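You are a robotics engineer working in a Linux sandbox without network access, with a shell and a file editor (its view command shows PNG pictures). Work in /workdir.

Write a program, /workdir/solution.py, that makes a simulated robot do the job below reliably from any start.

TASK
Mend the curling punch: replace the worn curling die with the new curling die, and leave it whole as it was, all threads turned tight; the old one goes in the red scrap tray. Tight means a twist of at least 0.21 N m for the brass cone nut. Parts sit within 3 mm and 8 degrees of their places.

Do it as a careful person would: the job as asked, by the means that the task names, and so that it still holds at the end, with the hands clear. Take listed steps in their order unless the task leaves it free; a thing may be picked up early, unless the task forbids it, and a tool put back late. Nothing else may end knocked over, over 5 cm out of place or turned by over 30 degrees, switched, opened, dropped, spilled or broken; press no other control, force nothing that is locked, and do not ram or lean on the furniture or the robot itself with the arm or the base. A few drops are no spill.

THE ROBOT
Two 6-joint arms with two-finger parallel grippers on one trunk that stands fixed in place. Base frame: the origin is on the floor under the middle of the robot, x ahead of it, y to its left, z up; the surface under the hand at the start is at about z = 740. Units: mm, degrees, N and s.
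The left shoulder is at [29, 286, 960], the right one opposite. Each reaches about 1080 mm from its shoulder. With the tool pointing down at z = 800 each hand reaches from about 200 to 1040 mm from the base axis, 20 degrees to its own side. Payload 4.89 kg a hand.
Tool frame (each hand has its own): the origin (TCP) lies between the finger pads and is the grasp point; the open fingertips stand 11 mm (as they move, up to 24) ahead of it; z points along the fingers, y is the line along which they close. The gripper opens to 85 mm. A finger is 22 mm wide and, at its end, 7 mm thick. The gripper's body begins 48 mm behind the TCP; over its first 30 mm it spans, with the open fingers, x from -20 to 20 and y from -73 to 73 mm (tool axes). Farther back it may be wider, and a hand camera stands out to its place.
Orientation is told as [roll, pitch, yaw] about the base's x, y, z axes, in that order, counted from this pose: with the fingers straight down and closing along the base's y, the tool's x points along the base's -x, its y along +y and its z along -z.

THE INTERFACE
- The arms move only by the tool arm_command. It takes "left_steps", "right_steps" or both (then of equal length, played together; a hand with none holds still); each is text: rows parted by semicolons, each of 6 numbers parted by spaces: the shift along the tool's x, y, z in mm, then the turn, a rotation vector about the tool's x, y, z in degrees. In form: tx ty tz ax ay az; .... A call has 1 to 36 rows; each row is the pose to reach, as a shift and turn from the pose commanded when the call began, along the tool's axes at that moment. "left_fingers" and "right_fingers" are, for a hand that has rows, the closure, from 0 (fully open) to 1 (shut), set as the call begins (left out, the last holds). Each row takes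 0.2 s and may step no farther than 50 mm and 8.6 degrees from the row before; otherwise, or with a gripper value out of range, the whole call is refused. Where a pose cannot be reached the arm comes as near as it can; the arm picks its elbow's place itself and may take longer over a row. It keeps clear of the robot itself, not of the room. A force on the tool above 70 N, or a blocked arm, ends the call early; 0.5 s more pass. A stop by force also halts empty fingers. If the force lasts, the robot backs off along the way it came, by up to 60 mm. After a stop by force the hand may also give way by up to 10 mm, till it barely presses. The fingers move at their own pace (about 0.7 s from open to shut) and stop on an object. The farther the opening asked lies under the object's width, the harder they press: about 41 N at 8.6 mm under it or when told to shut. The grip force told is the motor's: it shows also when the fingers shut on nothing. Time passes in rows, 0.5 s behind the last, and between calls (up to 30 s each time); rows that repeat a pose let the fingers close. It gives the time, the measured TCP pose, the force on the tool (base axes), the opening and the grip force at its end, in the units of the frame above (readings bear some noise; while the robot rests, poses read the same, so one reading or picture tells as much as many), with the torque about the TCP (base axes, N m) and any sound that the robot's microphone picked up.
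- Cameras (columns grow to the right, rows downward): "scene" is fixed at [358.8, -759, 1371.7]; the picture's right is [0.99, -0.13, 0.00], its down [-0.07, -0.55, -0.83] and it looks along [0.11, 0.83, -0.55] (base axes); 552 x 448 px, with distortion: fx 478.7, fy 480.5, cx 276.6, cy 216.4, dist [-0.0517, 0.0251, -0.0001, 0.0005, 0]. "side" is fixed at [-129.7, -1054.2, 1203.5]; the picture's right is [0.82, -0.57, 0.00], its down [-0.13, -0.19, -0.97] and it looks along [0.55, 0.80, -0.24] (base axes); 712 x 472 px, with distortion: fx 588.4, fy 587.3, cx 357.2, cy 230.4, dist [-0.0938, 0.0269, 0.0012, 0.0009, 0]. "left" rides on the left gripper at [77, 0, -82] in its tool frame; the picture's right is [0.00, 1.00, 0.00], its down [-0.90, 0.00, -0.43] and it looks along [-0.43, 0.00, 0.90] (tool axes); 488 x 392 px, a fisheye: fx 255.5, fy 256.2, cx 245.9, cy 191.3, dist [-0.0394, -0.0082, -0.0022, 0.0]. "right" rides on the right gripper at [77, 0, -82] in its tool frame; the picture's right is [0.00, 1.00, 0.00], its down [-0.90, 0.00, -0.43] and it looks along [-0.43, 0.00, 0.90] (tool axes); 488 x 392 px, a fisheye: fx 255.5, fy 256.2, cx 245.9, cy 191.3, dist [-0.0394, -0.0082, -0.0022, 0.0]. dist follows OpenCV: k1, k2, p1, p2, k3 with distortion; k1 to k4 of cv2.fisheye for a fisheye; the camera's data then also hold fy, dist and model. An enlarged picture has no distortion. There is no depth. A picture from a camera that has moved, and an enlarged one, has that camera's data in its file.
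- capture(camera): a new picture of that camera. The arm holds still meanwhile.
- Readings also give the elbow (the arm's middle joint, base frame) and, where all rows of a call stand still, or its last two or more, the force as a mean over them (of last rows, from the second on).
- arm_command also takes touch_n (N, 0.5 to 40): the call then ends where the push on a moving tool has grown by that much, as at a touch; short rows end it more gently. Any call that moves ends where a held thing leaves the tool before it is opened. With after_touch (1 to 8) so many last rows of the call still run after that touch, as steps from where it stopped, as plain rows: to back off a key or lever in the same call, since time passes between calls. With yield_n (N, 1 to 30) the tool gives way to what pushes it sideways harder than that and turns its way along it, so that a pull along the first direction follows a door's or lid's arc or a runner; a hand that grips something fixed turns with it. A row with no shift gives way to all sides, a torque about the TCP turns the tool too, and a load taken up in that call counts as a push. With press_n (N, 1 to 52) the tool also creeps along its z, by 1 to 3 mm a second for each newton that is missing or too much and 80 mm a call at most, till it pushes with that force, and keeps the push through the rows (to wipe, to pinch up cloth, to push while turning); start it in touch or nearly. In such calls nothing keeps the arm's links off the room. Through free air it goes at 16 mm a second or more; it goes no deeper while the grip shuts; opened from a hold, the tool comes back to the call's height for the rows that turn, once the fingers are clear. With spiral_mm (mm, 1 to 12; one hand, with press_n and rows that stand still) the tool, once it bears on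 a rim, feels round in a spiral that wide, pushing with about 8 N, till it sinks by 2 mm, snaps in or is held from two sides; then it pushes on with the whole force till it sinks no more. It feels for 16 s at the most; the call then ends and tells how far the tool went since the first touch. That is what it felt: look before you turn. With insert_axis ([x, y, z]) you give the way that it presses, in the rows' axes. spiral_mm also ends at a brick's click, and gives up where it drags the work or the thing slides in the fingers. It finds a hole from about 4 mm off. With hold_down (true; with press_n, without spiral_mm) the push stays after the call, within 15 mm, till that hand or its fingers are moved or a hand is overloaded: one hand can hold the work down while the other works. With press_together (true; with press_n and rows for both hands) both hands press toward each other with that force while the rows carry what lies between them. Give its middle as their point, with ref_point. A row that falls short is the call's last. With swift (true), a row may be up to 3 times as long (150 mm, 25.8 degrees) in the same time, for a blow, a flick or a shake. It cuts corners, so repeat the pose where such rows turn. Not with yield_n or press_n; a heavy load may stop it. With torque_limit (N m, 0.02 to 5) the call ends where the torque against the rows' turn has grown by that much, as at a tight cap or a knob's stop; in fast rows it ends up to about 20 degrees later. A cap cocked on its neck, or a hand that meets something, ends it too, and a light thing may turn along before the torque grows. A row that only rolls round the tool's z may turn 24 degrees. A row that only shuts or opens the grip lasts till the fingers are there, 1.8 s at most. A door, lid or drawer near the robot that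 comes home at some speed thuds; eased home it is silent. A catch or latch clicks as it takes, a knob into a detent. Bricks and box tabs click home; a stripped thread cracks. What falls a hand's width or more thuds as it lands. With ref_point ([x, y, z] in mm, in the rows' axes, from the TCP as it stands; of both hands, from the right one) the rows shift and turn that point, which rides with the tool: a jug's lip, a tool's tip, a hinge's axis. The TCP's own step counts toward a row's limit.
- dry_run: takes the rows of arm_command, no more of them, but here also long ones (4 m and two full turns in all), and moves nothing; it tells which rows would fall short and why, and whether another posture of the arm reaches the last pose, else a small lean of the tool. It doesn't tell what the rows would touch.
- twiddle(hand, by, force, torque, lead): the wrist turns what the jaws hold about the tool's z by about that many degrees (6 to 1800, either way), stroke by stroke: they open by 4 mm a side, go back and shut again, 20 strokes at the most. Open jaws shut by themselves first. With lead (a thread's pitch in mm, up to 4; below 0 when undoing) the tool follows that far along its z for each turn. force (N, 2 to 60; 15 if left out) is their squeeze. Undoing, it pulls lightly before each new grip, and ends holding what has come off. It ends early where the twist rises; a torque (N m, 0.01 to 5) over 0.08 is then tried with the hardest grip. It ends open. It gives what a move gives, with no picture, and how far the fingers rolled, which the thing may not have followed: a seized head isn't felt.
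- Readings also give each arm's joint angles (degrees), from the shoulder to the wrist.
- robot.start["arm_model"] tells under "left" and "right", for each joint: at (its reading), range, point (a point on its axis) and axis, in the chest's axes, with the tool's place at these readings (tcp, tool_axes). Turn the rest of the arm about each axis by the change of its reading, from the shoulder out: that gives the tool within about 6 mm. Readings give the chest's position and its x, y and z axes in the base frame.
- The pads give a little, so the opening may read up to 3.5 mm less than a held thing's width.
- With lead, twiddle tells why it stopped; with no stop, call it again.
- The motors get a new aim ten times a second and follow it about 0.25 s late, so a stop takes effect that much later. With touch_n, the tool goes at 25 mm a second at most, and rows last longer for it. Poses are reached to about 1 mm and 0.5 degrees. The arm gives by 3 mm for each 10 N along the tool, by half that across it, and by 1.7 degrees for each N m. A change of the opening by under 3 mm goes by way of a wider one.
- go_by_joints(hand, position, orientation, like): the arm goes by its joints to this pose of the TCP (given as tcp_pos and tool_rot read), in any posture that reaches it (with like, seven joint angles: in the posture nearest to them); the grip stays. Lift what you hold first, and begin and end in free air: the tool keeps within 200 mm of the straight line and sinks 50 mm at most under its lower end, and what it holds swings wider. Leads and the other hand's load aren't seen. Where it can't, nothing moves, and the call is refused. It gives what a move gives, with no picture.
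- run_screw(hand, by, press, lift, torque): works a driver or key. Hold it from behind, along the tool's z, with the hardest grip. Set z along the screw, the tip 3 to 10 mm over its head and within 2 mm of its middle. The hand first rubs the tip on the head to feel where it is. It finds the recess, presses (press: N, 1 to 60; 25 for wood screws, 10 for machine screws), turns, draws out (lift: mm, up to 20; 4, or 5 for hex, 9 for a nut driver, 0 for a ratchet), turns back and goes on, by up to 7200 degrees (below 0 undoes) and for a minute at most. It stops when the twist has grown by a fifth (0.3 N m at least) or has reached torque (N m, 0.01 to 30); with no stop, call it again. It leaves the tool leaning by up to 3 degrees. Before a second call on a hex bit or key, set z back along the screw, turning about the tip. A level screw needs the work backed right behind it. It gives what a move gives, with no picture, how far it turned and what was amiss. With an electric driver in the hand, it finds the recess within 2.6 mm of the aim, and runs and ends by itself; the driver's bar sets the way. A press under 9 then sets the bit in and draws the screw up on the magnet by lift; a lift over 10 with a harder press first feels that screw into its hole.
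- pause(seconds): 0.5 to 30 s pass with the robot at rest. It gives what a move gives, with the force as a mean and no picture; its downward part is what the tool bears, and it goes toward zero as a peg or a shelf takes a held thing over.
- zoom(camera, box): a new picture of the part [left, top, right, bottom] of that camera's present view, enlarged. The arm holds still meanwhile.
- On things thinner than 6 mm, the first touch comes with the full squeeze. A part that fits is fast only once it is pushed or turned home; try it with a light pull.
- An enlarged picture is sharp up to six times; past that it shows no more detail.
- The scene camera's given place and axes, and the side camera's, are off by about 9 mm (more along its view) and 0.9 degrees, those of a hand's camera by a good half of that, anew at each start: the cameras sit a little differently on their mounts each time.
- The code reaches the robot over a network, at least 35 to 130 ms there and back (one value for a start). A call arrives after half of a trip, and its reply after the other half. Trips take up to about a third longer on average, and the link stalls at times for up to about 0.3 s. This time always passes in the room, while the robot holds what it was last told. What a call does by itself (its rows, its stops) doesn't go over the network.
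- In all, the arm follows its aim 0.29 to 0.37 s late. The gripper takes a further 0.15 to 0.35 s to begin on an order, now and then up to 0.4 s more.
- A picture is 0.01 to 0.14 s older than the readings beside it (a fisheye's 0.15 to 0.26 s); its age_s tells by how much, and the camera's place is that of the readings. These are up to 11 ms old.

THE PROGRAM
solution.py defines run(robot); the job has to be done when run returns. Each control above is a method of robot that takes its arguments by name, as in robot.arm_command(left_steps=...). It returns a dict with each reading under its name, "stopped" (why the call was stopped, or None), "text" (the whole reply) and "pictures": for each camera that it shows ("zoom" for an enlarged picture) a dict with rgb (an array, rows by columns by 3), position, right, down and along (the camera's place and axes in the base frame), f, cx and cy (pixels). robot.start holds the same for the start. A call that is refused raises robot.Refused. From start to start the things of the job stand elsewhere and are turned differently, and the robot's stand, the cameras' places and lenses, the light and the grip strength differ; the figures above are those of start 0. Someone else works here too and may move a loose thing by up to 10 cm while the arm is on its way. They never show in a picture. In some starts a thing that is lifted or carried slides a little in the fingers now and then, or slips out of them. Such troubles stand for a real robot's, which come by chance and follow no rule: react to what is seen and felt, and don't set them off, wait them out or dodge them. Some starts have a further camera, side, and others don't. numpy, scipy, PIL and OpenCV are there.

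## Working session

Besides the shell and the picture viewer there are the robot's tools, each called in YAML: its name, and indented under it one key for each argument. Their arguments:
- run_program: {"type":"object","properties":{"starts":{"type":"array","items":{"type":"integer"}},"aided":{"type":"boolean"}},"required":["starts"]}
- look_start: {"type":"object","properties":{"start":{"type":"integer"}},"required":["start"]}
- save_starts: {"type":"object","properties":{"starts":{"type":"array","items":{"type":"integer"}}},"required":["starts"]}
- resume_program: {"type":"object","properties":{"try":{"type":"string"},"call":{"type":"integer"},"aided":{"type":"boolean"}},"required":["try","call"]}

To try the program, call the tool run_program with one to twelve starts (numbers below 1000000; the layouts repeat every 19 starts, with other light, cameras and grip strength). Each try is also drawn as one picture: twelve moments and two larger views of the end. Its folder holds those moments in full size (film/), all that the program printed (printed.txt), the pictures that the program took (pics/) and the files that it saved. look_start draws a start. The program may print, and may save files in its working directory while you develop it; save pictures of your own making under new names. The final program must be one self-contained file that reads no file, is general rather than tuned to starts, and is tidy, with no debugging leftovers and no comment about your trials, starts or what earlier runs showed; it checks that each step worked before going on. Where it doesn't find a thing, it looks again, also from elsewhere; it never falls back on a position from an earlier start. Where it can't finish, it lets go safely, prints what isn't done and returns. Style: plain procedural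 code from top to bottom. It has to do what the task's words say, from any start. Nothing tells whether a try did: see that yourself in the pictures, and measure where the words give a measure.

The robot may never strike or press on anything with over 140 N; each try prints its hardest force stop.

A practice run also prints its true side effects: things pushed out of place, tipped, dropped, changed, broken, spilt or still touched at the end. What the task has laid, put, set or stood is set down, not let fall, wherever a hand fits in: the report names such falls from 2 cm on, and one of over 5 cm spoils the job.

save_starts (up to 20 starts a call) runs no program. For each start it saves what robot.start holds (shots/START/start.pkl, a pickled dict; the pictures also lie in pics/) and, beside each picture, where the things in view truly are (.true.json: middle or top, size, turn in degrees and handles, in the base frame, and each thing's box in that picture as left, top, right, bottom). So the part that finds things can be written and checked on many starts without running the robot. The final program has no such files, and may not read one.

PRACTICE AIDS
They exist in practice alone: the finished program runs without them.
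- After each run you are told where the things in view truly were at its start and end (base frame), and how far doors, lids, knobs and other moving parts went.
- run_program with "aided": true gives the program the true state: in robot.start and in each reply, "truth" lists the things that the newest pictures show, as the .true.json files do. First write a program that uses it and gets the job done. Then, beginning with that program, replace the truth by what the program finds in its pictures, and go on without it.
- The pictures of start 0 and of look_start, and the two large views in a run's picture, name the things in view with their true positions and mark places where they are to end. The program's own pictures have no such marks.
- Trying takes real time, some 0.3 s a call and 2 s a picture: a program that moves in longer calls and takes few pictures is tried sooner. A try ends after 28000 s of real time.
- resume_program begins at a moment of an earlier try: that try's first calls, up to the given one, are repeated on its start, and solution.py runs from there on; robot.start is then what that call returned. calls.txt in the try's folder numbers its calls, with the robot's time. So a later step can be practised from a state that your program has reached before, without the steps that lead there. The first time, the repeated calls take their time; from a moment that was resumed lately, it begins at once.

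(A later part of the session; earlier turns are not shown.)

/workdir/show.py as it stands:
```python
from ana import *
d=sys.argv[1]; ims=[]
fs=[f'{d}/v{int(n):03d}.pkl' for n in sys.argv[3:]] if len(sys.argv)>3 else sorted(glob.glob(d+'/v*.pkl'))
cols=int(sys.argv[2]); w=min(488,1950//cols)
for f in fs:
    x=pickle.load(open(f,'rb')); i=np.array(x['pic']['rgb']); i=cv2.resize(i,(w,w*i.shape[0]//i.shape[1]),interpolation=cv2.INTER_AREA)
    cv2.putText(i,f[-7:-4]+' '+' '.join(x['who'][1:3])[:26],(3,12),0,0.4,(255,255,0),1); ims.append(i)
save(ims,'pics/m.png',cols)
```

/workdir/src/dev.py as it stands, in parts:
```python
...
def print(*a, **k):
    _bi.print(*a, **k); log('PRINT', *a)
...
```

```bash
cd /workdir && grep -n "" runs/021_start31/log.txt | sed -n 1,400p | cut -c1-190 | awk 'NR>60' | head -230
```

```text
61:#64 move<grip_nut<unscrew_nut<take t=101.5 p=[484.9, -90.4, 882.8] r=[-0.2, -0.1, -125.8] F=[0.8, -0.2, -0.2] T=[0.03, 0.0, 0.02] w=42.1 g=0.1 
62:#65 set_opening<grip_nut<unscrew_nut<take t=103.6 p=[484.7, -90.0, 882.8] r=[-0.2, -0.1, -125.8] F=[-0.2, -0.2, -0.1] T=[0.05, -0.01, 0.01] w=30.3 g=44.4 
63:#66 roll<unscrew_nut<take<pick t=107.5 p=[484.6, -90.0, 884.1] r=[-0.1, 0.0, 174.3] F=[-0.2, -0.8, 0.1] T=[0.2, -0.08, -0.02] w=30.3 g=44.8 
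64:#67 nut_holds<unscrew_nut<take<pick t=109.4 p=[484.6, -90.0, 884.1] r=[-0.1, 0.0, 174.3] F=[0.2, -0.1, -10.0] T=[0.05, -0.06, 0.0] w=30.3 g=44.9 
65:#68 nut_holds<unscrew_nut<take<pick t=110.5 p=[484.6, -90.0, 884.1] r=[-0.1, 0.0, 174.4] F=[-0.9, -0.1, -1.4] T=[0.0, -0.01, 0.05] w=30.3 g=44.9 
66:   >> nut_holds True 
67:#69 set_opening<grip_nut<unscrew_nut<take t=111.8 p=[484.6, -90.0, 884.1] r=[-0.1, 0.0, 174.4] F=[0.4, 0.6, 0.8] T=[-0.01, -0.02, 0.0] w=41.6 g=0.0 
68:#70 roll<grip_nut<unscrew_nut<take t=115.3 p=[485.0, -90.5, 884.0] r=[-0.2, -0.2, -125.8] F=[0.6, -0.1, 0.0] T=[0.0, -0.01, 0.03] w=41.6 g=0.1 
69:#71 move<grip_nut<unscrew_nut<take t=116.2 p=[484.9, -90.5, 884.1] r=[-0.2, -0.2, -125.7] F=[0.0, -0.8, 0.0] T=[0.01, 0.0, 0.04] w=41.6 g=0.1 
70:#72 set_opening<grip_nut<unscrew_nut<take t=117.7 p=[484.7, -90.3, 884.1] r=[-0.2, -0.2, -125.7] F=[-1.1, 0.8, 0.6] T=[0.04, 0.01, -0.05] w=30.7 g=44.4 
71:#73 roll<unscrew_nut<take<pick t=121.6 p=[484.7, -89.9, 885.1] r=[-0.2, -0.1, 174.5] F=[-2.1, 1.7, -0.3] T=[0.02, -0.01, 0.01] w=30.7 g=44.3 
72:#74 nut_holds<unscrew_nut<take<pick t=123.5 p=[484.6, -89.9, 885.1] r=[-0.2, -0.1, 174.3] F=[0.5, 0.8, -6.4] T=[0.03, -0.06, 0.03] w=30.7 g=45.8 
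73:#75 nut_holds<unscrew_nut<take<pick t=124.6 p=[484.6, -89.8, 885.1] r=[-0.2, -0.1, 174.3] F=[-0.1, -1.4, -2.1] T=[0.01, -0.02, -0.01] w=30.7 g=44.6 
74:   >> nut_holds True 
75:#76 set_opening<grip_nut<unscrew_nut<take t=125.9 p=[484.6, -89.9, 883.9] r=[-0.2, -0.1, 174.3] F=[1.1, 0.0, 0.3] T=[0.01, 0.02, -0.01] w=41.6 g=0.1 
76:#77 roll<grip_nut<unscrew_nut<take t=129.4 p=[485.0, -90.3, 884.6] r=[-0.2, -0.1, -125.9] F=[0.0, 0.6, 0.2] T=[-0.01, 0.02, 0.0] w=41.6 g=0.0 
77:#78 move<grip_nut<unscrew_nut<take t=130.3 p=[484.9, -90.3, 884.6] r=[-0.2, -0.1, -125.8] F=[-0.4, 0.1, -0.2] T=[0.0, 0.0, 0.04] w=41.6 g=0.1 
78:#79 set_opening<grip_nut<unscrew_nut<take t=132.4 p=[484.9, -90.2, 884.6] r=[-0.3, -0.1, -125.8] F=[-0.9, 0.4, -0.4] T=[0.01, -0.01, -0.02] w=30.8 g=44.9 
79:#80 roll<unscrew_nut<take<pick t=136.3 p=[484.7, -89.9, 885.7] r=[-0.3, -0.1, 174.3] F=[-2.7, 1.6, 0.5] T=[-0.01, -0.02, -0.06] w=30.8 g=44.3 
80:#81 nut_holds<unscrew_nut<take<pick t=138.2 p=[484.7, -89.9, 885.7] r=[-0.3, -0.1, 174.1] F=[0.1, -0.5, -9.5] T=[0.04, -0.02, 0.07] w=30.8 g=44.8 
81:#82 nut_holds<unscrew_nut<take<pick t=139.3 p=[484.7, -89.9, 885.7] r=[-0.3, -0.1, 174.1] F=[0.0, -1.4, 0.3] T=[0.02, 0.01, 0.05] w=30.8 g=44.9 
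82:   >> nut_holds True 
83:#83 set_opening<grip_nut<unscrew_nut<take t=140.6 p=[484.7, -89.8, 885.0] r=[0.2, -0.1, 174.1] F=[0.3, -0.7, 0.2] T=[-0.02, -0.04, -0.03] w=42.0 g=0.1 
84:#84 roll<grip_nut<unscrew_nut<take t=144.1 p=[484.8, -89.9, 885.1] r=[-0.1, -0.2, -126.0] F=[-0.3, -1.6, -0.3] T=[0.03, 0.01, 0.02] w=42.0 g=0.1 
85:#85 move<grip_nut<unscrew_nut<take t=145.1 p=[484.8, -89.9, 885.2] r=[-0.1, -0.2, -125.9] F=[-0.1, -0.2, -0.7] T=[0.01, -0.02, 0.02] w=42.0 g=0.1 
86:#86 set_opening<grip_nut<unscrew_nut<take t=147.1 p=[484.8, -90.0, 885.2] r=[-0.1, -0.2, -125.9] F=[-0.4, -0.2, 0.4] T=[-0.01, 0.0, 0.01] w=30.4 g=44.4 
87:#87 roll<unscrew_nut<take<pick t=151.0 p=[484.7, -89.8, 886.2] r=[-0.2, -0.1, 174.2] F=[-0.5, 0.4, 0.6] T=[0.03, 0.01, 0.0] w=30.4 g=44.9 
88:#88 nut_holds<unscrew_nut<take<pick t=152.9 p=[484.7, -89.9, 886.2] r=[-0.3, -0.2, 174.2] F=[1.1, 0.3, -9.7] T=[0.06, 0.03, 0.02] w=30.4 g=44.0 
89:#89 nut_holds<unscrew_nut<take<pick t=154.0 p=[484.7, -89.9, 886.2] r=[-0.2, -0.2, 174.2] F=[-1.4, -0.4, 0.2] T=[0.07, 0.05, 0.03] w=30.4 g=45.1 
90:   >> nut_holds True 
91:#90 set_opening<grip_nut<unscrew_nut<take t=155.3 p=[484.6, -89.8, 886.2] r=[0.0, 0.3, 174.2] F=[-0.2, -0.1, 0.7] T=[0.02, 0.02, -0.02] w=42.0 g=0.0 
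92:#91 roll<grip_nut<unscrew_nut<take t=158.8 p=[485.0, -90.3, 886.0] r=[0.0, -0.1, -125.8] F=[0.0, 0.0, -0.6] T=[0.02, -0.01, 0.01] w=42.0 g=0.1 
93:#92 move<grip_nut<unscrew_nut<take t=159.7 p=[485.0, -90.3, 886.0] r=[0.0, -0.1, -125.7] F=[-0.6, 0.5, -0.5] T=[0.06, 0.03, 0.01] w=42.0 g=0.0 
94:#93 set_opening<grip_nut<unscrew_nut<take t=161.6 p=[484.8, -90.1, 886.1] r=[-0.1, -0.1, -125.7] F=[-0.8, 0.6, 1.1] T=[0.06, 0.03, 0.02] w=30.8 g=44.7 
95:#94 roll<unscrew_nut<take<pick t=165.5 p=[484.9, -89.9, 886.4] r=[0.2, -0.2, 174.1] F=[-0.3, -0.1, 0.1] T=[0.0, -0.01, 0.0] w=30.8 g=44.4 
96:#95 nut_holds<unscrew_nut<take<pick t=167.4 p=[485.3, -89.8, 890.1] r=[0.2, -0.2, 174.1] F=[0.0, 0.0, -0.1] T=[-0.01, -0.02, -0.02] w=30.8 g=44.9 
97:#96 nut_holds<unscrew_nut<take<pick t=168.5 p=[484.8, -89.7, 886.4] r=[0.2, -0.2, 174.1] F=[-0.3, -0.6, -0.6] T=[-0.02, -0.01, -0.01] w=30.8 g=44.5 
98:   >> nut_holds False 
99:#97 move<unscrew_nut<take<pick t=172.4 p=[484.9, -89.9, 917.8] r=[0.2, -0.2, 174.1] F=[0.7, 0.0, -1.0] T=[0.04, 0.02, 0.01] w=30.8 g=45.1 
100:   >> clear_yaw [180.00, 0.00] 
101:#98 move<travel<put_at<put_on_bench t=174.6 p=[496.7, 46.4, 918.6] r=[0.3, 0.0, 179.8] F=[1.0, 0.2, -1.1] T=[0.0, 0.0, 0.03] w=30.8 g=44.7 
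102:#100 capture wide_view<put_at<put_on_bench<carry new c 408 -23 748 y-43 t0 | nylon 485 -90 835 y-90 t0 | brass 497 46 901 y155 t0 | worn  485 -90 810 y-90 t0 | red s 528 -214 751 y-76 t0
103:#101 zoom close_view<look_in_hand<set_down<put_at new c 408 -23 748 y-43 t0 | nylon 485 -90 835 y-90 t0 | brass 497 46 901 y155 t0 | worn  485 -90 810 y-90 t0 | red s 528 -214 751 y-76 t
104:   >> fit_held brass cone nut middle=[1.08, -0.23, 16.51] axes=[-0.02, 0.0, -1.0] match=0.62 
105:#102 move<bring<set_down<put_at t=179.5 p=[496.2, 45.2, 808.5] r=[-0.1, -1.1, 179.8] F=[0.6, -0.2, -1.4] T=[0.02, 0.02, -0.01] w=30.8 g=44.3 
106:#103 move<bring<set_down<put_at t=182.0 p=[496.7, 45.7, 773.3] r=[-0.1, -1.1, 179.8] F=[-0.8, -0.3, -0.8] T=[0.01, 0.01, 0.0] w=30.8 g=44.4 
107:#104 move<bring<set_down<put_at t=183.9 p=[496.6, 45.7, 767.0] r=[-0.1, -1.1, 179.8] F=[-0.1, 0.4, -0.1] T=[0.0, 0.01, 0.0] w=30.8 g=45.6 stopped in row 7 (right hand): TOUCH
108:#105 set_opening<release<set_down<put_at t=185.2 p=[496.6, 45.7, 767.0] r=[-0.1, -1.1, 179.8] F=[-0.6, 0.1, 1.0] T=[0.0, 0.02, 0.03] w=49.7 g=0.0 
109:#106 move<look_back<put_on_bench<carry t=187.1 p=[496.3, 45.8, 810.3] r=[-0.2, -0.2, 179.9] F=[0.2, -0.3, -0.4] T=[0.03, -0.01, -0.01] w=49.7 g=0.2 
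110:#108 zoom close_view<look_at<look_back<put_on_bench new c 408 -23 748 y-43 t0 | nylon 485 -90 835 y-90 t0 | brass 497 46 749 y155 t0 | worn  485 -90 810 y-90 t0 | red s 528 -214 751 y-76
111:   >> fit_resting brass cone nut middle=[496.83, 45.91, 749.23] axes=[-0.0, 0.0, 1.0] match=0.87 
112:#109 move<travel<lookouts<survey t=191.7 p=[496.2, 46.4, 1129.9] r=[-0.2, -0.2, 179.9] F=[-0.5, -0.2, -0.6] T=[0.0, -0.01, -0.03] w=49.7 g=0.1 
113:#110 move<travel<lookouts<survey t=196.4 p=[486.3, -74.0, 1129.5] r=[0.0, 0.0, 22.1] F=[0.5, 0.4, -0.2] T=[0.02, -0.01, 0.0] w=49.7 g=0.0 
114:#111 move<travel<lookouts<survey t=198.0 p=[485.2, -90.3, 1129.4] r=[0.1, 0.0, 0.3] F=[-0.4, 0.7, -0.5] T=[0.01, 0.0, 0.0] w=49.7 g=0.1 
115:#113 capture wide_view<lookouts<survey<take_cone_off new c 408 -23 748 y-43 t0 | nylon 485 -90 835 y-90 t0 | brass 497 46 749 y155 t0 | worn  485 -90 810 y-90 t0 | red s 528 -214 751 y-7
116:   >> find_tray place=[529.12, -215.94, 751.23] yaw=15 
117:#114 move<travel<take<pick t=202.4 p=[484.4, -89.8, 918.5] r=[0.1, 0.0, 0.3] F=[-0.4, -0.6, -1.1] T=[0.0, 0.0, 0.04] w=61.5 g=0.1 
118:#116 zoom close_view<look_at<take<pick new c 408 -23 748 y-43 t0 | nylon 485 -90 835 y-90 t0 | brass 497 46 749 y155 t0 | worn  485 -90 810 y-90 t0 | red s 528 -214 751 y-76 t0
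119:   >> fit_resting pilot cone middle=[485.06, -90.04, 835.23] axes=[-0.0, 0.0, 1.0] match=1.25 
120:#117 move<take<pick<carry t=205.4 p=[484.4, -89.8, 918.5] r=[0.1, 0.0, 0.3] F=[-0.5, 0.0, 1.3] T=[-0.02, 0.0, 0.01] w=61.5 g=0.1 
121:#118 move<take<pick<carry t=209.1 p=[485.3, -89.9, 845.6] r=[0.1, 0.0, 0.3] F=[-0.2, -1.1, 0.4] T=[0.01, 0.0, -0.01] w=61.5 g=0.0 
122:#119 set_opening<grip<take<pick t=211.3 p=[485.2, -89.9, 845.7] r=[0.1, 0.0, 0.1] F=[1.2, -0.7, 0.7] T=[0.01, 0.0, 0.03] w=44.0 g=44.8 
123:#120 move<lift<take<pick t=215.0 p=[484.8, -89.9, 918.0] r=[0.1, -0.1, 0.1] F=[-0.2, 0.7, -0.4] T=[-0.01, -0.02, -0.01] w=38.1 g=42.7 
124:   >> clear_yaw [0.00, 0.00] 
125:#121 move<travel<put_at<put_on_bench t=217.5 p=[436.3, 102.7, 918.5] r=[0.1, -0.1, 0.1] F=[-0.7, 0.6, -1.0] T=[0.0, -0.01, 0.03] w=38.1 g=42.4 
126:#123 capture wide_view<put_at<put_on_bench<carry new c 408 -23 748 y-43 t0 | nylon 437 102 884 y-96 t2 | brass 497 46 749 y155 t0 | worn  485 -90 810 y-90 t0 | red s 528 -214 751 y-76 t0
127:#124 zoom close_view<look_in_hand<set_down<put_at new c 408 -23 748 y-43 t0 | nylon 437 102 884 y-96 t2 | brass 497 46 749 y155 t0 | worn  485 -90 810 y-90 t0 | red s 528 -214 751 y-76 t
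128:   >> fit_held pilot cone middle=[-1.49, -0.09, 2.24] axes=[-0.26, -0.01, -0.97] match=0.38 
129:#125 move<bring<set_down<put_at t=222.8 p=[435.0, 101.9, 799.6] r=[-0.2, -15.0, 0.0] F=[0.5, -0.2, -0.6] T=[0.01, 0.03, 0.0] w=38.1 g=42.9 
130:#126 move<bring<set_down<put_at t=224.0 p=[435.1, 102.1, 795.8] r=[-0.2, -15.0, 0.0] F=[0.6, 0.2, -0.2] T=[-0.04, 0.04, 0.02] w=38.1 g=43.0 stopped in row 3 (right hand): TOUCH
131:#127 move<lift<set_down<put_at t=225.7 p=[435.1, 101.7, 869.2] r=[-0.1, -5.8, 0.1] F=[0.7, 0.8, 0.3] T=[-0.03, 0.05, 0.0] w=0.0 g=15.8 stopped in row 6 (right hand): the held thing left 
132:   >> PRINT Trying again: the pilot cone slipped out of the fingers.
133:#129 set_opening<back_off<carry<take_cone_off t=229.0 p=[434.5, 101.7, 868.5] r=[-0.1, -6.1, 0.1] F=[0.5, -0.6, -0.2] T=[0.0, -0.02, -0.01] w=76.1 g=0.1 
134:#130 move<lift<back_off<carry t=230.7 p=[434.7, 101.9, 918.3] r=[-0.1, -0.3, 0.2] F=[-0.6, -0.4, 0.2] T=[0.0, 0.04, 0.02] w=76.1 g=0.1 
135:#131 move<travel<lookouts<part_places t=233.1 p=[435.0, 101.7, 1130.8] r=[0.0, 0.2, 0.2] F=[0.9, -0.5, 0.0] T=[0.01, 0.02, 0.0] w=76.1 g=0.1 
136:#132 move<travel<lookouts<part_places t=235.3 p=[484.6, -90.2, 1130.9] r=[0.0, 0.2, 0.2] F=[0.0, 0.2, 0.2] T=[0.03, 0.0, 0.02] w=76.1 g=0.1 
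137:#134 capture wide_view<lookouts<part_places<take new c 408 -23 748 y-43 t0 | nylon 468 -31 761 y-150 t98 | brass 497 46 749 y155 t0 | worn  485 -90 810 y-90 t0 | red s 528 -214 751 y-76 
138:   >> find_tray place=[529.12, -217.94, 751.23] yaw=15 
139:   >> part_guesses pilot cone [[491.12, 38.06, 774.23], [467.12, -29.94, 774.23], [407.12, -27.94, 774.23], [665.12, 152.06, 774.23]] 
140:   >> clear_yaw [-90.00, 0.00] 
141:#135 move<travel<take<pick t=240.9 p=[491.1, 38.6, 918.5] r=[0.0, 0.0, -90.1] F=[0.6, 0.3, 0.4] T=[-0.01, -0.04, 0.01] w=62.0 g=0.1 
142:#137 zoom close_view<look_at<take<pick new c 408 -23 748 y-43 t0 | nylon 468 -31 761 y-150 t98 | brass 497 46 749 y155 t0 | worn  485 -90 810 y-90 t0 | red s 528 -214 751 y-76 t0
143:   >> fit_resting pilot cone middle=[492.81, 52.01, 757.23] axes=[-0.0, 0.0, 1.0] match=0.00 
144:   >> fit_resting pilot cone middle=[497.39, 36.03, 761.97] axes=[0.99, 0.16, 0.02] match=0.00 
145:   >> fit_resting pilot cone middle=[491.98, 55.17, 761.13] axes=[0.04, -0.21, 0.98] match=0.00 
146:   >> clear_yaw [-75.00, 18.71] 
147:#138 move<travel<take<pick t=266.1 p=[466.6, -29.7, 919.4] r=[-0.1, 0.1, -75.2] F=[-0.3, -0.1, 0.1] T=[0.0, 0.01, -0.05] w=62.0 g=0.1 
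148:#140 zoom close_view<look_at<take<pick new c 408 -23 748 y-43 t0 | nylon 468 -31 761 y-150 t98 | brass 497 46 749 y155 t0 | worn  485 -90 810 y-90 t0 | red s 528 -214 751 y-76 t0
149:   >> fit_resting pilot cone middle=[470.65, -28.85, 757.23] axes=[-0.0, -0.0, -1.0] match=0.50 
150:   >> fit_resting pilot cone middle=[466.53, -29.6, 764.87] axes=[-0.98, 0.19, -0.07] match=1.07 
151:   >> clear_yaw [-11.12, 19.31] 
152:#141 move<take<pick<carry t=279.4 p=[467.5, -30.3, 918.2] r=[-0.1, 0.0, -11.1] F=[-1.0, -0.1, -0.4] T=[0.0, 0.03, 0.0] w=62.0 g=0.0 
153:#142 move<travel<take<pick t=282.0 p=[465.5, -31.2, 832.2] r=[-2.0, -0.8, -11.6] F=[-9.7, -7.3, 29.7] T=[-1.13, 0.07, -0.35] w=64.8 g=13.5 
154:#144 zoom close_view<look_at<take<pick new c 408 -23 748 y-43 t0 | nylon 468 -31 761 y-150 t98 | brass 497 46 749 y155 t0 | worn  485 -90 812 y-91 t5 | red s 528 -214 751 y-76 t0
155:   >> fit_resting pilot cone middle=[464.22, -30.27, 767.23] axes=[-0.0, -0.0, 1.0] match=0.54 
156:   >> fit_resting pilot cone middle=[467.78, -30.67, 760.24] axes=[-0.99, 0.15, -0.04] match=0.85 
157:#145 move<take<pick<carry t=287.6 p=[465.9, -33.0, 831.6] r=[-1.9, -0.6, -11.8] F=[-13.2, -10.0, 30.4] T=[-1.14, 0.07, -0.45] w=65.1 g=14.6 
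158:#146 move<take<pick<carry t=288.6 p=[465.6, -32.4, 829.5] r=[-2.2, -0.6, -11.6] F=[-2.4, 2.0, 1.6] T=[0.0, 0.02, -0.1] w=61.8 g=0.2 stopped in row 3 (right hand): TOUCH
159:#147 set_opening<take<pick<carry t=290.2 p=[466.6, -34.2, 834.0] r=[-2.9, -0.9, -11.8] F=[-2.2, -3.9, 8.6] T=[-0.42, 0.05, -0.08] w=63.2 g=5.0 
160:#148 move<lift<take<pick t=292.3 p=[465.7, -30.3, 919.5] r=[-2.2, -0.6, -11.7] F=[-1.1, 0.2, 0.1] T=[-0.02, 0.0, -0.04] w=61.9 g=0.0 
161:   >> clear_yaw [-0.00, 15.88] 
162:#149 move<travel<take<pick t=294.0 p=[405.5, -26.4, 918.8] r=[-1.9, -0.6, -0.6] F=[-0.1, -0.7, -0.5] T=[0.0, 0.03, 0.0] w=61.9 g=0.1 
163:#151 zoom close_view<look_at<take<pick new c 408 -23 748 y-43 t0 | nylon 468 -31 761 y-150 t98 | brass 497 46 749 y155 t0 | worn  485 -90 810 y-90 t0 | red s 528 -214 751 y-76 t0
164:   >> fit_resting pilot cone middle=[405.02, -21.92, 757.23] axes=[-0.0, -0.0, 1.0] match=0.00 
165:   >> fit_resting pilot cone middle=[403.55, -32.99, 762.61] axes=[-0.32, -0.95, 0.01] match=0.00 
166:   >> fit_resting pilot cone middle=[401.88, -25.74, 763.39] axes=[-0.22, 0.1, 0.97] match=0.00 
167:#152 move<travel<lookouts<part_places t=318.3 p=[405.1, -20.0, 1130.5] r=[-1.9, 0.0, -0.6] F=[0.4, -1.0, -0.2] T=[-0.02, -0.02, 0.0] w=61.9 g=0.1 
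168:#153 move<travel<lookouts<part_places t=320.6 p=[593.1, -23.3, 1130.9] r=[-1.9, 0.0, -0.6] F=[-0.5, 0.3, -0.1] T=[0.0, 0.0, -0.01] w=61.9 g=0.0 
169:#155 capture wide_view<lookouts<part_places<take new c 408 -23 748 y-43 t0 | nylon 468 -31 761 y-150 t98 | brass 497 46 749 y155 t0 | worn  485 -90 810 y-90 t0 | red s 528 -214 751 y-76 
170:   >> find_tray place=[527.12, -217.94, 751.23] yaw=15 
171:   >> part_guesses pilot cone [[495.12, 42.06, 774.23], [471.12, -27.94, 774.23], [411.12, -23.94, 774.23], [751.12, 22.06, 774.23]] 
172:   >> clear_yaw [30.00, 0.00] 
173:#156 move<travel<take<pick t=325.6 p=[494.2, 43.2, 916.8] r=[-1.5, 0.8, 29.5] F=[-0.4, 0.2, -0.1] T=[0.0, -0.02, -0.03] w=61.9 g=0.0 
174:#158 zoom close_view<look_at<take<pick new c 408 -23 748 y-43 t0 | nylon 468 -31 761 y-150 t98 | brass 497 46 749 y155 t0 | worn  485 -90 810 y-90 t0 | red s 528 -214 751 y-76 t0
175:   >> fit_resting pilot cone middle=[489.06, 41.77, 757.23] axes=[0.0, -0.0, 1.0] match=0.00 
176:   >> fit_resting pilot cone middle=[492.08, 39.65, 761.8] axes=[-0.68, 0.73, -0.02] match=0.00 
177:   >> fit_resting pilot cone middle=[495.4, 38.21, 761.24] axes=[-0.17, 0.09, 0.98] match=0.00 
178:   >> clear_yaw [30.00, 19.49] 
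179:#159 move<travel<take<pick t=350.9 p=[469.2, -27.1, 918.4] r=[-1.3, 0.5, 29.5] F=[-0.3, -0.1, -0.4] T=[0.0, 0.01, -0.02] w=61.9 g=0.1 
180:#161 zoom close_view<look_at<take<pick new c 408 -23 748 y-43 t0 | nylon 468 -31 761 y-150 t98 | brass 497 46 749 y155 t0 | worn  485 -90 810 y-90 t0 | red s 528 -214 751 y-76 t0
181:   >> fit_resting pilot cone middle=[468.37, -35.86, 767.23] axes=[-0.0, -0.0, -1.0] match=0.42 
182:   >> fit_resting pilot cone middle=[466.22, -31.5, 764.32] axes=[-0.98, 0.2, -0.08] match=0.84 
183:   >> clear_yaw [-11.37, 19.39] 
184:#162 move<take<pick<carry t=364.0 p=[470.2, -28.0, 918.6] r=[-0.9, -0.3, -11.8] F=[-0.9, 0.2, 0.2] T=[-0.03, 0.03, -0.03] w=61.9 g=0.1 
185:#163 move<travel<take<pick t=366.6 p=[465.6, -35.3, 832.0] r=[-3.1, -1.4, -12.2] F=[-4.0, -9.0, 29.2] T=[-1.15, 0.03, -0.17] w=65.3 g=12.5 
186:   >> PRINT Trying again: a move was cut short (the arm fell short).
187:#165 set_opening<back_off<carry<take_cone_off t=370.6 p=[466.1, -34.4, 833.2] r=[-3.5, -1.5, -12.3] F=[0.5, 1.0, 0.0] T=[-0.01, -0.03, -0.02] w=76.4 g=0.0 
188:#166 move<lift<back_off<carry t=372.7 p=[466.9, -36.5, 907.5] r=[1.7, 1.0, -11.7] F=[0.3, -1.0, 0.6] T=[-0.04, -0.02, 0.01] w=76.4 g=0.1 
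189:   >> clear_yaw [-15.00, 19.90] 
190:#167 move<travel<take<pick t=374.2 p=[466.5, -31.8, 912.2] r=[1.1, 0.6, -14.7] F=[-0.3, -0.1, -0.3] T=[-0.01, 0.0, -0.01] w=62.5 g=0.1 
191:#169 zoom close_view<look_at<take<pick new c 408 -23 748 y-43 t0 | nylon 468 -31 761 y-150 t98 | brass 497 46 749 y155 t0 | worn  485 -90 810 y-91 t0 | red s 528 -214 751 y-76 t0
192:   >> fit_resting pilot cone middle=[464.46, -30.76, 767.23] axes=[-0.0, -0.0, 1.0] match=0.52 
193:   >> fit_resting pilot cone middle=[466.12, -31.15, 764.34] axes=[-0.98, 0.19, -0.07] match=0.93 
194:   >> clear_yaw [-11.23, 19.37] 
195:#170 move<travel<take<pick t=386.9 p=[465.4, -34.7, 830.6] r=[-1.7, -0.6, -11.8] F=[-10.0, -18.0, 38.4] T=[-1.48, 0.0, -0.36] w=67.0 g=21.1 
196:#172 zoom close_view<look_at<take<pick new c 408 -23 748 y-43 t0 | nylon 468 -31 761 y-150 t98 | brass 497 46 749 y155 t0 | worn  485 -90 811 y-93 t4 | red s 528 -214 751 y-76 t0
197:   >> fit_resting pilot cone middle=[464.54, -30.46, 767.23] axes=[-0.0, 0.0, 1.0] match=0.58 
198:   >> fit_resting pilot cone middle=[465.62, -30.67, 763.6] axes=[-0.98, 0.19, -0.07] match=0.92 
199:#173 move<take<pick<carry t=391.9 p=[465.0, -27.8, 816.2] r=[0.9, 0.2, -11.0] F=[-5.1, 3.1, 2.1] T=[-0.06, -0.02, -0.22] w=62.0 g=0.0 
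200:#174 move<take<pick<carry t=393.0 p=[464.6, -27.4, 813.5] r=[1.0, 0.4, -11.2] F=[-2.4, 2.7, -1.8] T=[0.12, 0.06, -0.09] w=62.0 g=0.1 stopped in row 3 (right hand): TOUCH
201:#175 set_opening<take<pick<carry t=393.9 p=[464.5, -27.5, 813.7] r=[1.1, 0.6, -11.0] F=[-4.7, 4.7, -1.8] T=[0.07, 0.03, -0.18] w=62.0 g=0.1 
202:#176 move<lift<take<pick t=396.2 p=[465.9, -31.3, 919.0] r=[1.0, 0.4, -10.7] F=[-0.8, 0.4, -0.2] T=[0.02, -0.05, -0.01] w=62.4 g=0.0 
203:#177 move<travel<lookouts<part_places t=398.5 p=[466.4, -34.7, 1131.4] r=[1.0, 0.4, -10.7] F=[0.6, -0.2, 1.0] T=[0.02, 0.0, -0.01] w=62.4 g=0.0 
204:#178 move<travel<lookouts<part_places t=400.0 p=[486.2, -94.2, 1130.5] r=[1.2, 0.1, 0.3] F=[0.7, 0.1, 0.7] T=[-0.01, 0.0, 0.02] w=62.4 g=0.1 
205:#180 capture wide_view<lookouts<part_places<take new c 408 -23 748 y-43 t0 | nylon 468 -31 761 y-150 t98 | brass 497 46 749 y155 t0 | worn  485 -90 813 y-90 t9 | red s 528 -214 751 y-76 
206:   >> find_tray place=[529.12, -215.94, 751.23] yaw=15 
207:   >> part_guesses pilot cone [[491.12, 38.06, 774.23], [467.12, -29.94, 774.23], [407.12, -27.94, 774.23], [665.12, 152.06, 774.23]] 
208:   >> clear_yaw [-90.00, 0.00] 
209:#181 move<travel<take<pick t=405.4 p=[491.7, 37.9, 919.7] r=[-0.2, 0.6, -89.8] F=[-0.8, -0.3, 0.7] T=[-0.02, 0.01, -0.03] w=62.4 g=0.0 
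210:#183 zoom close_view<look_at<take<pick new c 408 -23 748 y-43 t0 | nylon 468 -31 761 y-150 t98 | brass 497 46 749 y155 t0 | worn  485 -90 813 y-90 t9 | red s 528 -214 751 y-76 t0
211:   >> fit_resting pilot cone middle=[492.77, 50.94, 757.23] axes=[-0.0, 0.0, 1.0] match=0.00 
212:   >> fit_resting pilot cone middle=[493.84, 56.1, 761.93] axes=[0.97, 0.23, 0.01] match=0.00 
213:   >> fit_resting pilot cone middle=[491.75, 55.57, 761.24] axes=[0.06, -0.23, 0.97] match=0.00 
214:   >> clear_yaw [-75.00, 18.71] 
215:#184 move<travel<take<pick t=427.8 p=[467.7, -31.1, 919.3] r=[0.1, 1.0, -75.0] F=[0.4, -0.2, 0.6] T=[0.0, -0.02, 0.01] w=62.4 g=0.0 
216:#186 zoom close_view<look_at<take<pick new c 408 -23 748 y-43 t0 | nylon 468 -31 761 y-150 t98 | brass 497 46 749 y155 t0 | worn  485 -90 813 y-90 t9 | red s 528 -214 751 y-76 t0
217:   >> fit_resting pilot cone middle=[470.46, -29.0, 757.23] axes=[-0.0, -0.0, -1.0] match=0.52 
218:   >> fit_resting pilot cone middle=[466.58, -29.84, 764.02] axes=[-0.98, 0.19, -0.06] match=1.04 
219:   >> clear_yaw [-10.93, 19.40] 
220:#187 move<take<pick<carry t=442.6 p=[467.6, -30.8, 919.3] r=[0.5, 0.3, -10.8] F=[0.1, -0.4, -0.5] T=[0.01, -0.01, -0.04] w=62.4 g=0.0 
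221:#188 move<travel<take<pick t=445.2 p=[466.8, -31.8, 832.5] r=[-1.5, -0.9, -11.1] F=[-5.8, -9.9, 29.0] T=[-1.16, -0.02, -0.29] w=65.5 g=14.3 
222:   >> PRINT Trying again: a move was cut short (the arm fell short).
223:#190 set_opening<back_off<carry<take_cone_off t=449.6 p=[466.9, -31.2, 833.7] r=[-1.5, -1.0, -11.2] F=[-1.1, 0.3, -0.7] T=[0.0, 0.0, 0.01] w=75.8 g=0.0 
224:#191 move<lift<back_off<carry t=451.7 p=[468.2, -32.2, 906.5] r=[1.8, 1.1, -10.7] F=[0.2, 0.4, -0.8] T=[0.01, 0.0, -0.01] w=75.8 g=0.0 
225:   >> clear_yaw [0.00, 18.29] 
226:#192 move<travel<take<pick t=453.4 p=[466.3, -30.8, 912.5] r=[1.3, 0.2, 0.2] F=[-0.3, -0.6, -0.2] T=[0.02, -0.02, -0.02] w=61.4 g=0.0 
227:#194 zoom close_view<look_at<take<pick new c 408 -23 748 y-43 t0 | nylon 468 -31 761 y-150 t98 | brass 497 46 749 y155 t0 | worn  485 -90 810 y-91 t0 | red s 528 -214 751 y-76 t0
228:   >> fit_resting pilot cone middle=[468.66, -30.22, 757.23] axes=[-0.0, -0.0, 1.0] match=0.53 
229:   >> fit_resting pilot cone middle=[465.19, -30.98, 764.93] axes=[-0.98, 0.19, -0.05] match=0.84 
230:   >> clear_yaw [-10.69, 19.54] 
231:#195 move<travel<take<pick t=468.1 p=[466.4, -34.1, 830.8] r=[-1.8, -0.8, -11.2] F=[-3.4, -17.3, 37.5] T=[-1.43, -0.07, -0.14] w=67.3 g=19.5 
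232:#197 zoom close_view<look_at<take<pick new c 408 -23 748 y-43 t0 | nylon 468 -31 761 y-150 t98 | brass 497 46 749 y155 t0 | worn  485 -90 811 y-93 t4 | red s 528 -214 751 y-76 t0
233:   >> fit_resting pilot cone middle=[464.96, -30.35, 767.23] axes=[0.0, 0.0, 1.0] match=0.58 
234:   >> fit_resting pilot cone middle=[465.65, -30.6, 763.71] axes=[-0.98, 0.19, -0.07] match=0.92 
235:#198 move<take<pick<carry t=474.2 p=[466.5, -33.4, 831.2] r=[-1.3, -0.6, -11.3] F=[-6.5, -17.4, 38.3] T=[-1.45, -0.03, -0.26] w=67.3 g=20.3 
236:#199 move<take<pick<carry t=475.4 p=[465.4, -32.3, 828.6] r=[-1.4, -0.5, -11.7] F=[-3.1, 2.9, -1.2] T=[0.05, -0.01, -0.16] w=61.7 g=0.0 stopped in row 3 (right hand): TOUCH
237:#200 set_opening<take<pick<carry t=476.9 p=[466.5, -32.6, 829.3] r=[-1.4, -0.7, -11.3] F=[-2.1, 3.4, 0.8] T=[0.04, 0.02, -0.01] w=61.7 g=0.1 
238:#201 move<lift<take<pick t=479.0 p=[466.6, -31.4, 919.3] r=[-1.5, -0.8, -11.2] F=[-0.3, 0.3, 0.2] T=[0.01, -0.02, 0.0] w=61.8 g=0.2 
239:#202 move<travel<lookouts<part_places t=481.3 p=[465.6, -26.8, 1131.5] r=[-1.1, -0.6, -11.2] F=[1.6, 0.2, -0.3] T=[0.05, 0.01, -0.02] w=61.8 g=0.0 
240:#203 move<travel<lookouts<part_places t=482.8 p=[484.1, -85.6, 1132.5] r=[-1.4, -0.2, -0.5] F=[-0.4, 0.0, -0.3] T=[0.04, 0.01, 0.02] w=61.8 g=0.0 
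241:#205 capture wide_view<lookouts<part_places<take new c 408 -23 748 y-43 t0 | nylon 468 -31 761 y-150 t98 | brass 497 46 749 y155 t0 | worn  485 -90 810 y-90 t0 | red s 528 -214 751 y-76 
242:   >> find_tray place=[529.12, -217.94, 751.23] yaw=15 
243:   >> part_guesses pilot cone [[491.12, 40.06, 774.23], [467.12, -29.94, 774.23], [407.12, -25.94, 774.23], [667.12, 150.06, 774.23]] 
244:   >> clear_yaw [-90.00, 0.00] 
245:#206 move<travel<take<pick t=488.6 p=[491.6, 40.9, 917.1] r=[0.1, -1.2, -90.4] F=[0.2, 0.0, -0.5] T=[-0.05, 0.0, 0.01] w=61.8 g=0.0 
246:#208 zoom close_view<look_at<take<pick new c 408 -23 748 y-43 t0 | nylon 468 -31 761 y-150 t98 | brass 497 46 749 y155 t0 | worn  485 -90 810 y-90 t0 | red s 528 -214 751 y-76 t0
247:   >> fit_resting pilot cone middle=[492.66, 50.96, 757.23] axes=[-0.0, 0.0, 1.0] match=0.00 
248:   >> fit_resting pilot cone middle=[494.03, 45.43, 761.82] axes=[0.97, -0.23, 0.01] match=0.00 
249:   >> fit_resting pilot cone middle=[491.7, 55.38, 761.36] axes=[0.06, -0.22, 0.97] match=0.00 
250:   >> clear_yaw [-75.00, 18.71] 
251:#209 move<travel<take<pick t=518.3 p=[467.9, -29.6, 918.4] r=[0.1, -0.9, -75.3] F=[-0.6, 0.7, 0.3] T=[-0.01, -0.01, 0.01] w=61.8 g=0.0 
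252:#211 zoom close_view<look_at<take<pick new c 408 -23 748 y-43 t0 | nylon 468 -31 761 y-150 t98 | brass 497 46 749 y155 t0 | worn  485 -90 810 y-90 t0 | red s 528 -214 751 y-76 t0
253:   >> fit_resting pilot cone middle=[470.64, -29.02, 757.23] axes=[-0.0, -0.0, -1.0] match=0.50 
254:   >> fit_resting pilot cone middle=[466.64, -29.63, 764.35] axes=[-0.98, 0.19, -0.07] match=1.05 
255:   >> clear_yaw [-11.20, 19.31] 
256:#212 move<take<pick<carry t=532.3 p=[467.5, -29.2, 918.6] r=[-0.7, -0.5, -11.3] F=[0.8, -0.5, 0.1] T=[-0.03, -0.01, -0.03] w=61.8 g=0.1 
257:#213 move<travel<take<pick t=534.8 p=[466.5, -32.3, 831.7] r=[-2.3, -0.9, -12.1] F=[-7.1, -9.2, 29.5] T=[-1.14, 0.03, -0.26] w=65.3 g=13.7 
258:#215 zoom close_view<look_at<take<pick new c 408 -23 748 y-43 t0 | nylon 468 -31 761 y-150 t98 | brass 497 46 749 y155 t0 | worn  485 -90 812 y-91 t5 | red s 528 -214 751 y-76 t0
259:   >> fit_resting pilot cone middle=[464.35, -30.33, 767.23] axes=[-0.0, -0.0, 1.0] match=0.56 
260:   >> fit_resting pilot cone middle=[465.36, -27.49, 772.55] axes=[0.04, 1.0, 0.03] match=0.85 
261:#216 move<take<pick<carry t=540.4 p=[466.8, -29.8, 832.5] r=[-2.3, -1.1, -12.1] F=[-3.9, -7.3, 30.1] T=[-1.16, -0.05, -0.28] w=64.9 g=12.0 
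262:#217 move<take<pick<carry t=541.5 p=[467.2, -29.2, 833.5] r=[-2.9, -1.1, -12.2] F=[-2.8, 1.4, 6.6] T=[-0.21, 0.02, -0.1] w=62.5 g=1.6 stopped in row 3 (right hand): TOUCH
263:#218 set_opening<take<pick<carry t=543.0 p=[467.2, -29.5, 834.2] r=[-3.0, -1.1, -12.4] F=[-1.9, -0.4, 8.3] T=[-0.31, -0.01, -0.08] w=62.5 g=3.3 
264:#219 move<lift<take<pick t=545.1 p=[466.5, -26.5, 916.5] r=[-2.5, -0.9, -12.3] F=[0.0, -0.7, 0.2] T=[0.02, 0.0, -0.01] w=61.7 g=0.1 
265:   >> clear_yaw [-15.00, 0.00] 
266:#220 move<travel<take<pick t=547.0 p=[407.8, -23.8, 915.3] r=[-2.1, -1.3, -15.9] F=[-0.6, 0.3, 0.0] T=[-0.01, 0.0, 0.0] w=61.7 g=0.0 
267:#222 zoom close_view<look_at<take<pick new c 408 -23 748 y-43 t0 | nylon 468 -31 761 y-150 t98 | brass 497 46 749 y155 t0 | worn  485 -90 810 y-91 t0 | red s 528 -214 751 y-76 t0
268:   >> fit_resting pilot cone middle=[405.13, -20.27, 757.23] axes=[-0.0, 0.0, 1.0] match=0.00 
269:   >> fit_resting pilot cone middle=[405.98, -12.23, 762.67] axes=[-0.06, 1.0, -0.02] match=0.00 
270:   >> fit_resting pilot cone middle=[401.54, -22.61, 761.51] axes=[-0.17, 0.14, 0.98] match=0.00 
271:#223 move<travel<lookouts<part_places t=569.5 p=[406.0, -15.0, 1127.9] r=[-2.1, -1.3, -15.9] F=[-0.2, 0.5, 0.4] T=[-0.01, -0.04, -0.05] w=61.7 g=0.1 
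272:#224 move<travel<lookouts<part_places t=571.8 p=[594.7, -21.9, 1129.6] r=[-2.2, -0.6, -0.7] F=[0.6, -0.2, 1.1] T=[-0.03, 0.06, -0.03] w=61.7 g=0.1 
273:#226 capture wide_view<lookouts<part_places<take new c 408 -23 748 y-43 t0 | nylon 468 -31 761 y-150 t98 | brass 497 46 749 y155 t0 | worn  485 -90 810 y-91 t0 | red s 528 -214 751 y-76 
274:   >> find_tray place=[527.12, -217.94, 751.23] yaw=15 
275:   >> part_guesses pilot cone [[497.12, 42.06, 774.23], [471.12, -27.94, 774.23], [411.12, -23.94, 774.23], [751.12, 22.06, 774.23]] 
276:   >> clear_yaw [30.00, 0.00] 
277:#227 move<travel<take<pick t=576.6 p=[499.1, 43.1, 914.5] r=[-2.1, 0.8, 29.3] F=[0.3, -0.4, -1.0] T=[-0.02, 0.02, 0.02] w=61.7 g=0.0 
278:#229 zoom close_view<look_at<take<pick new c 408 -23 748 y-43 t0 | nylon 468 -31 761 y-150 t98 | brass 497 46 749 y155 t0 | worn  485 -90 810 y-91 t0 | red s 528 -214 751 y-76 t0
279:   >> fit_resting pilot cone middle=[493.59, 38.85, 757.23] axes=[-0.0, 0.0, 1.0] match=0.00 
280:   >> fit_resting pilot cone middle=[492.63, 39.13, 761.95] axes=[-0.9, 0.44, -0.01] match=0.00 
281:   >> fit_resting pilot cone middle=[491.22, 35.87, 761.28] axes=[0.08, 0.19, 0.98] match=0.00 
282:   >> clear_yaw [30.00, 19.49] 
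283:#230 move<travel<take<pick t=601.3 p=[471.4, -26.9, 917.7] r=[-1.8, 0.4, 29.3] F=[0.4, 0.1, 0.0] T=[-0.02, -0.02, -0.06] w=61.7 g=0.0 
284:#232 zoom close_view<look_at<take<pick new c 408 -23 748 y-43 t0 | nylon 468 -31 761 y-150 t98 | brass 497 46 749 y155 t0 | worn  485 -90 810 y-91 t0 | red s 528 -214 751 y-76 t0
285:   >> fit_resting pilot cone middle=[470.53, -33.06, 757.23] axes=[0.0, -0.0, -1.0] match=0.42 
286:   >> fit_resting pilot cone middle=[466.52, -31.27, 764.38] axes=[-0.98, 0.19, -0.08] match=0.84 
287:   >> clear_yaw [-10.94, 19.81] 
288:#233 move<take<pick<carry t=614.4 p=[471.6, -26.8, 917.7] r=[-1.5, -0.6, -11.6] F=[0.2, -0.5, 0.2] T=[0.0, -0.02, 0.0] w=61.7 g=0.0 
289:#234 move<travel<take<pick t=616.3 p=[467.8, -35.5, 831.0] r=[-3.3, -1.5, -11.8] F=[-5.1, -11.8, 31.8] T=[-1.18, -0.01, -0.29] w=65.6 g=15.0 
290:#236 zoom close_view<look_at<take<pick new c 408 -23 748 y-43 t0 | nylon 468 -31 761 y-150 t98 | brass 497 46 749 y155 t0 | worn  485 -90 811 y-91 t4 | red s 528 -214 751 y-76 t0
```

```bash
cd /workdir && cp -r src old/src_ctx5a && python3 - <<'E'
import cv2,glob
im=cv2.imread('start0/pics/000_side.png'); print(im.shape)
import pickle,numpy as np
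E
python3 show.py runs/021_start31 4 9 12 15 18 21 24 27 30
```

```text
(472, 712, 3)
```

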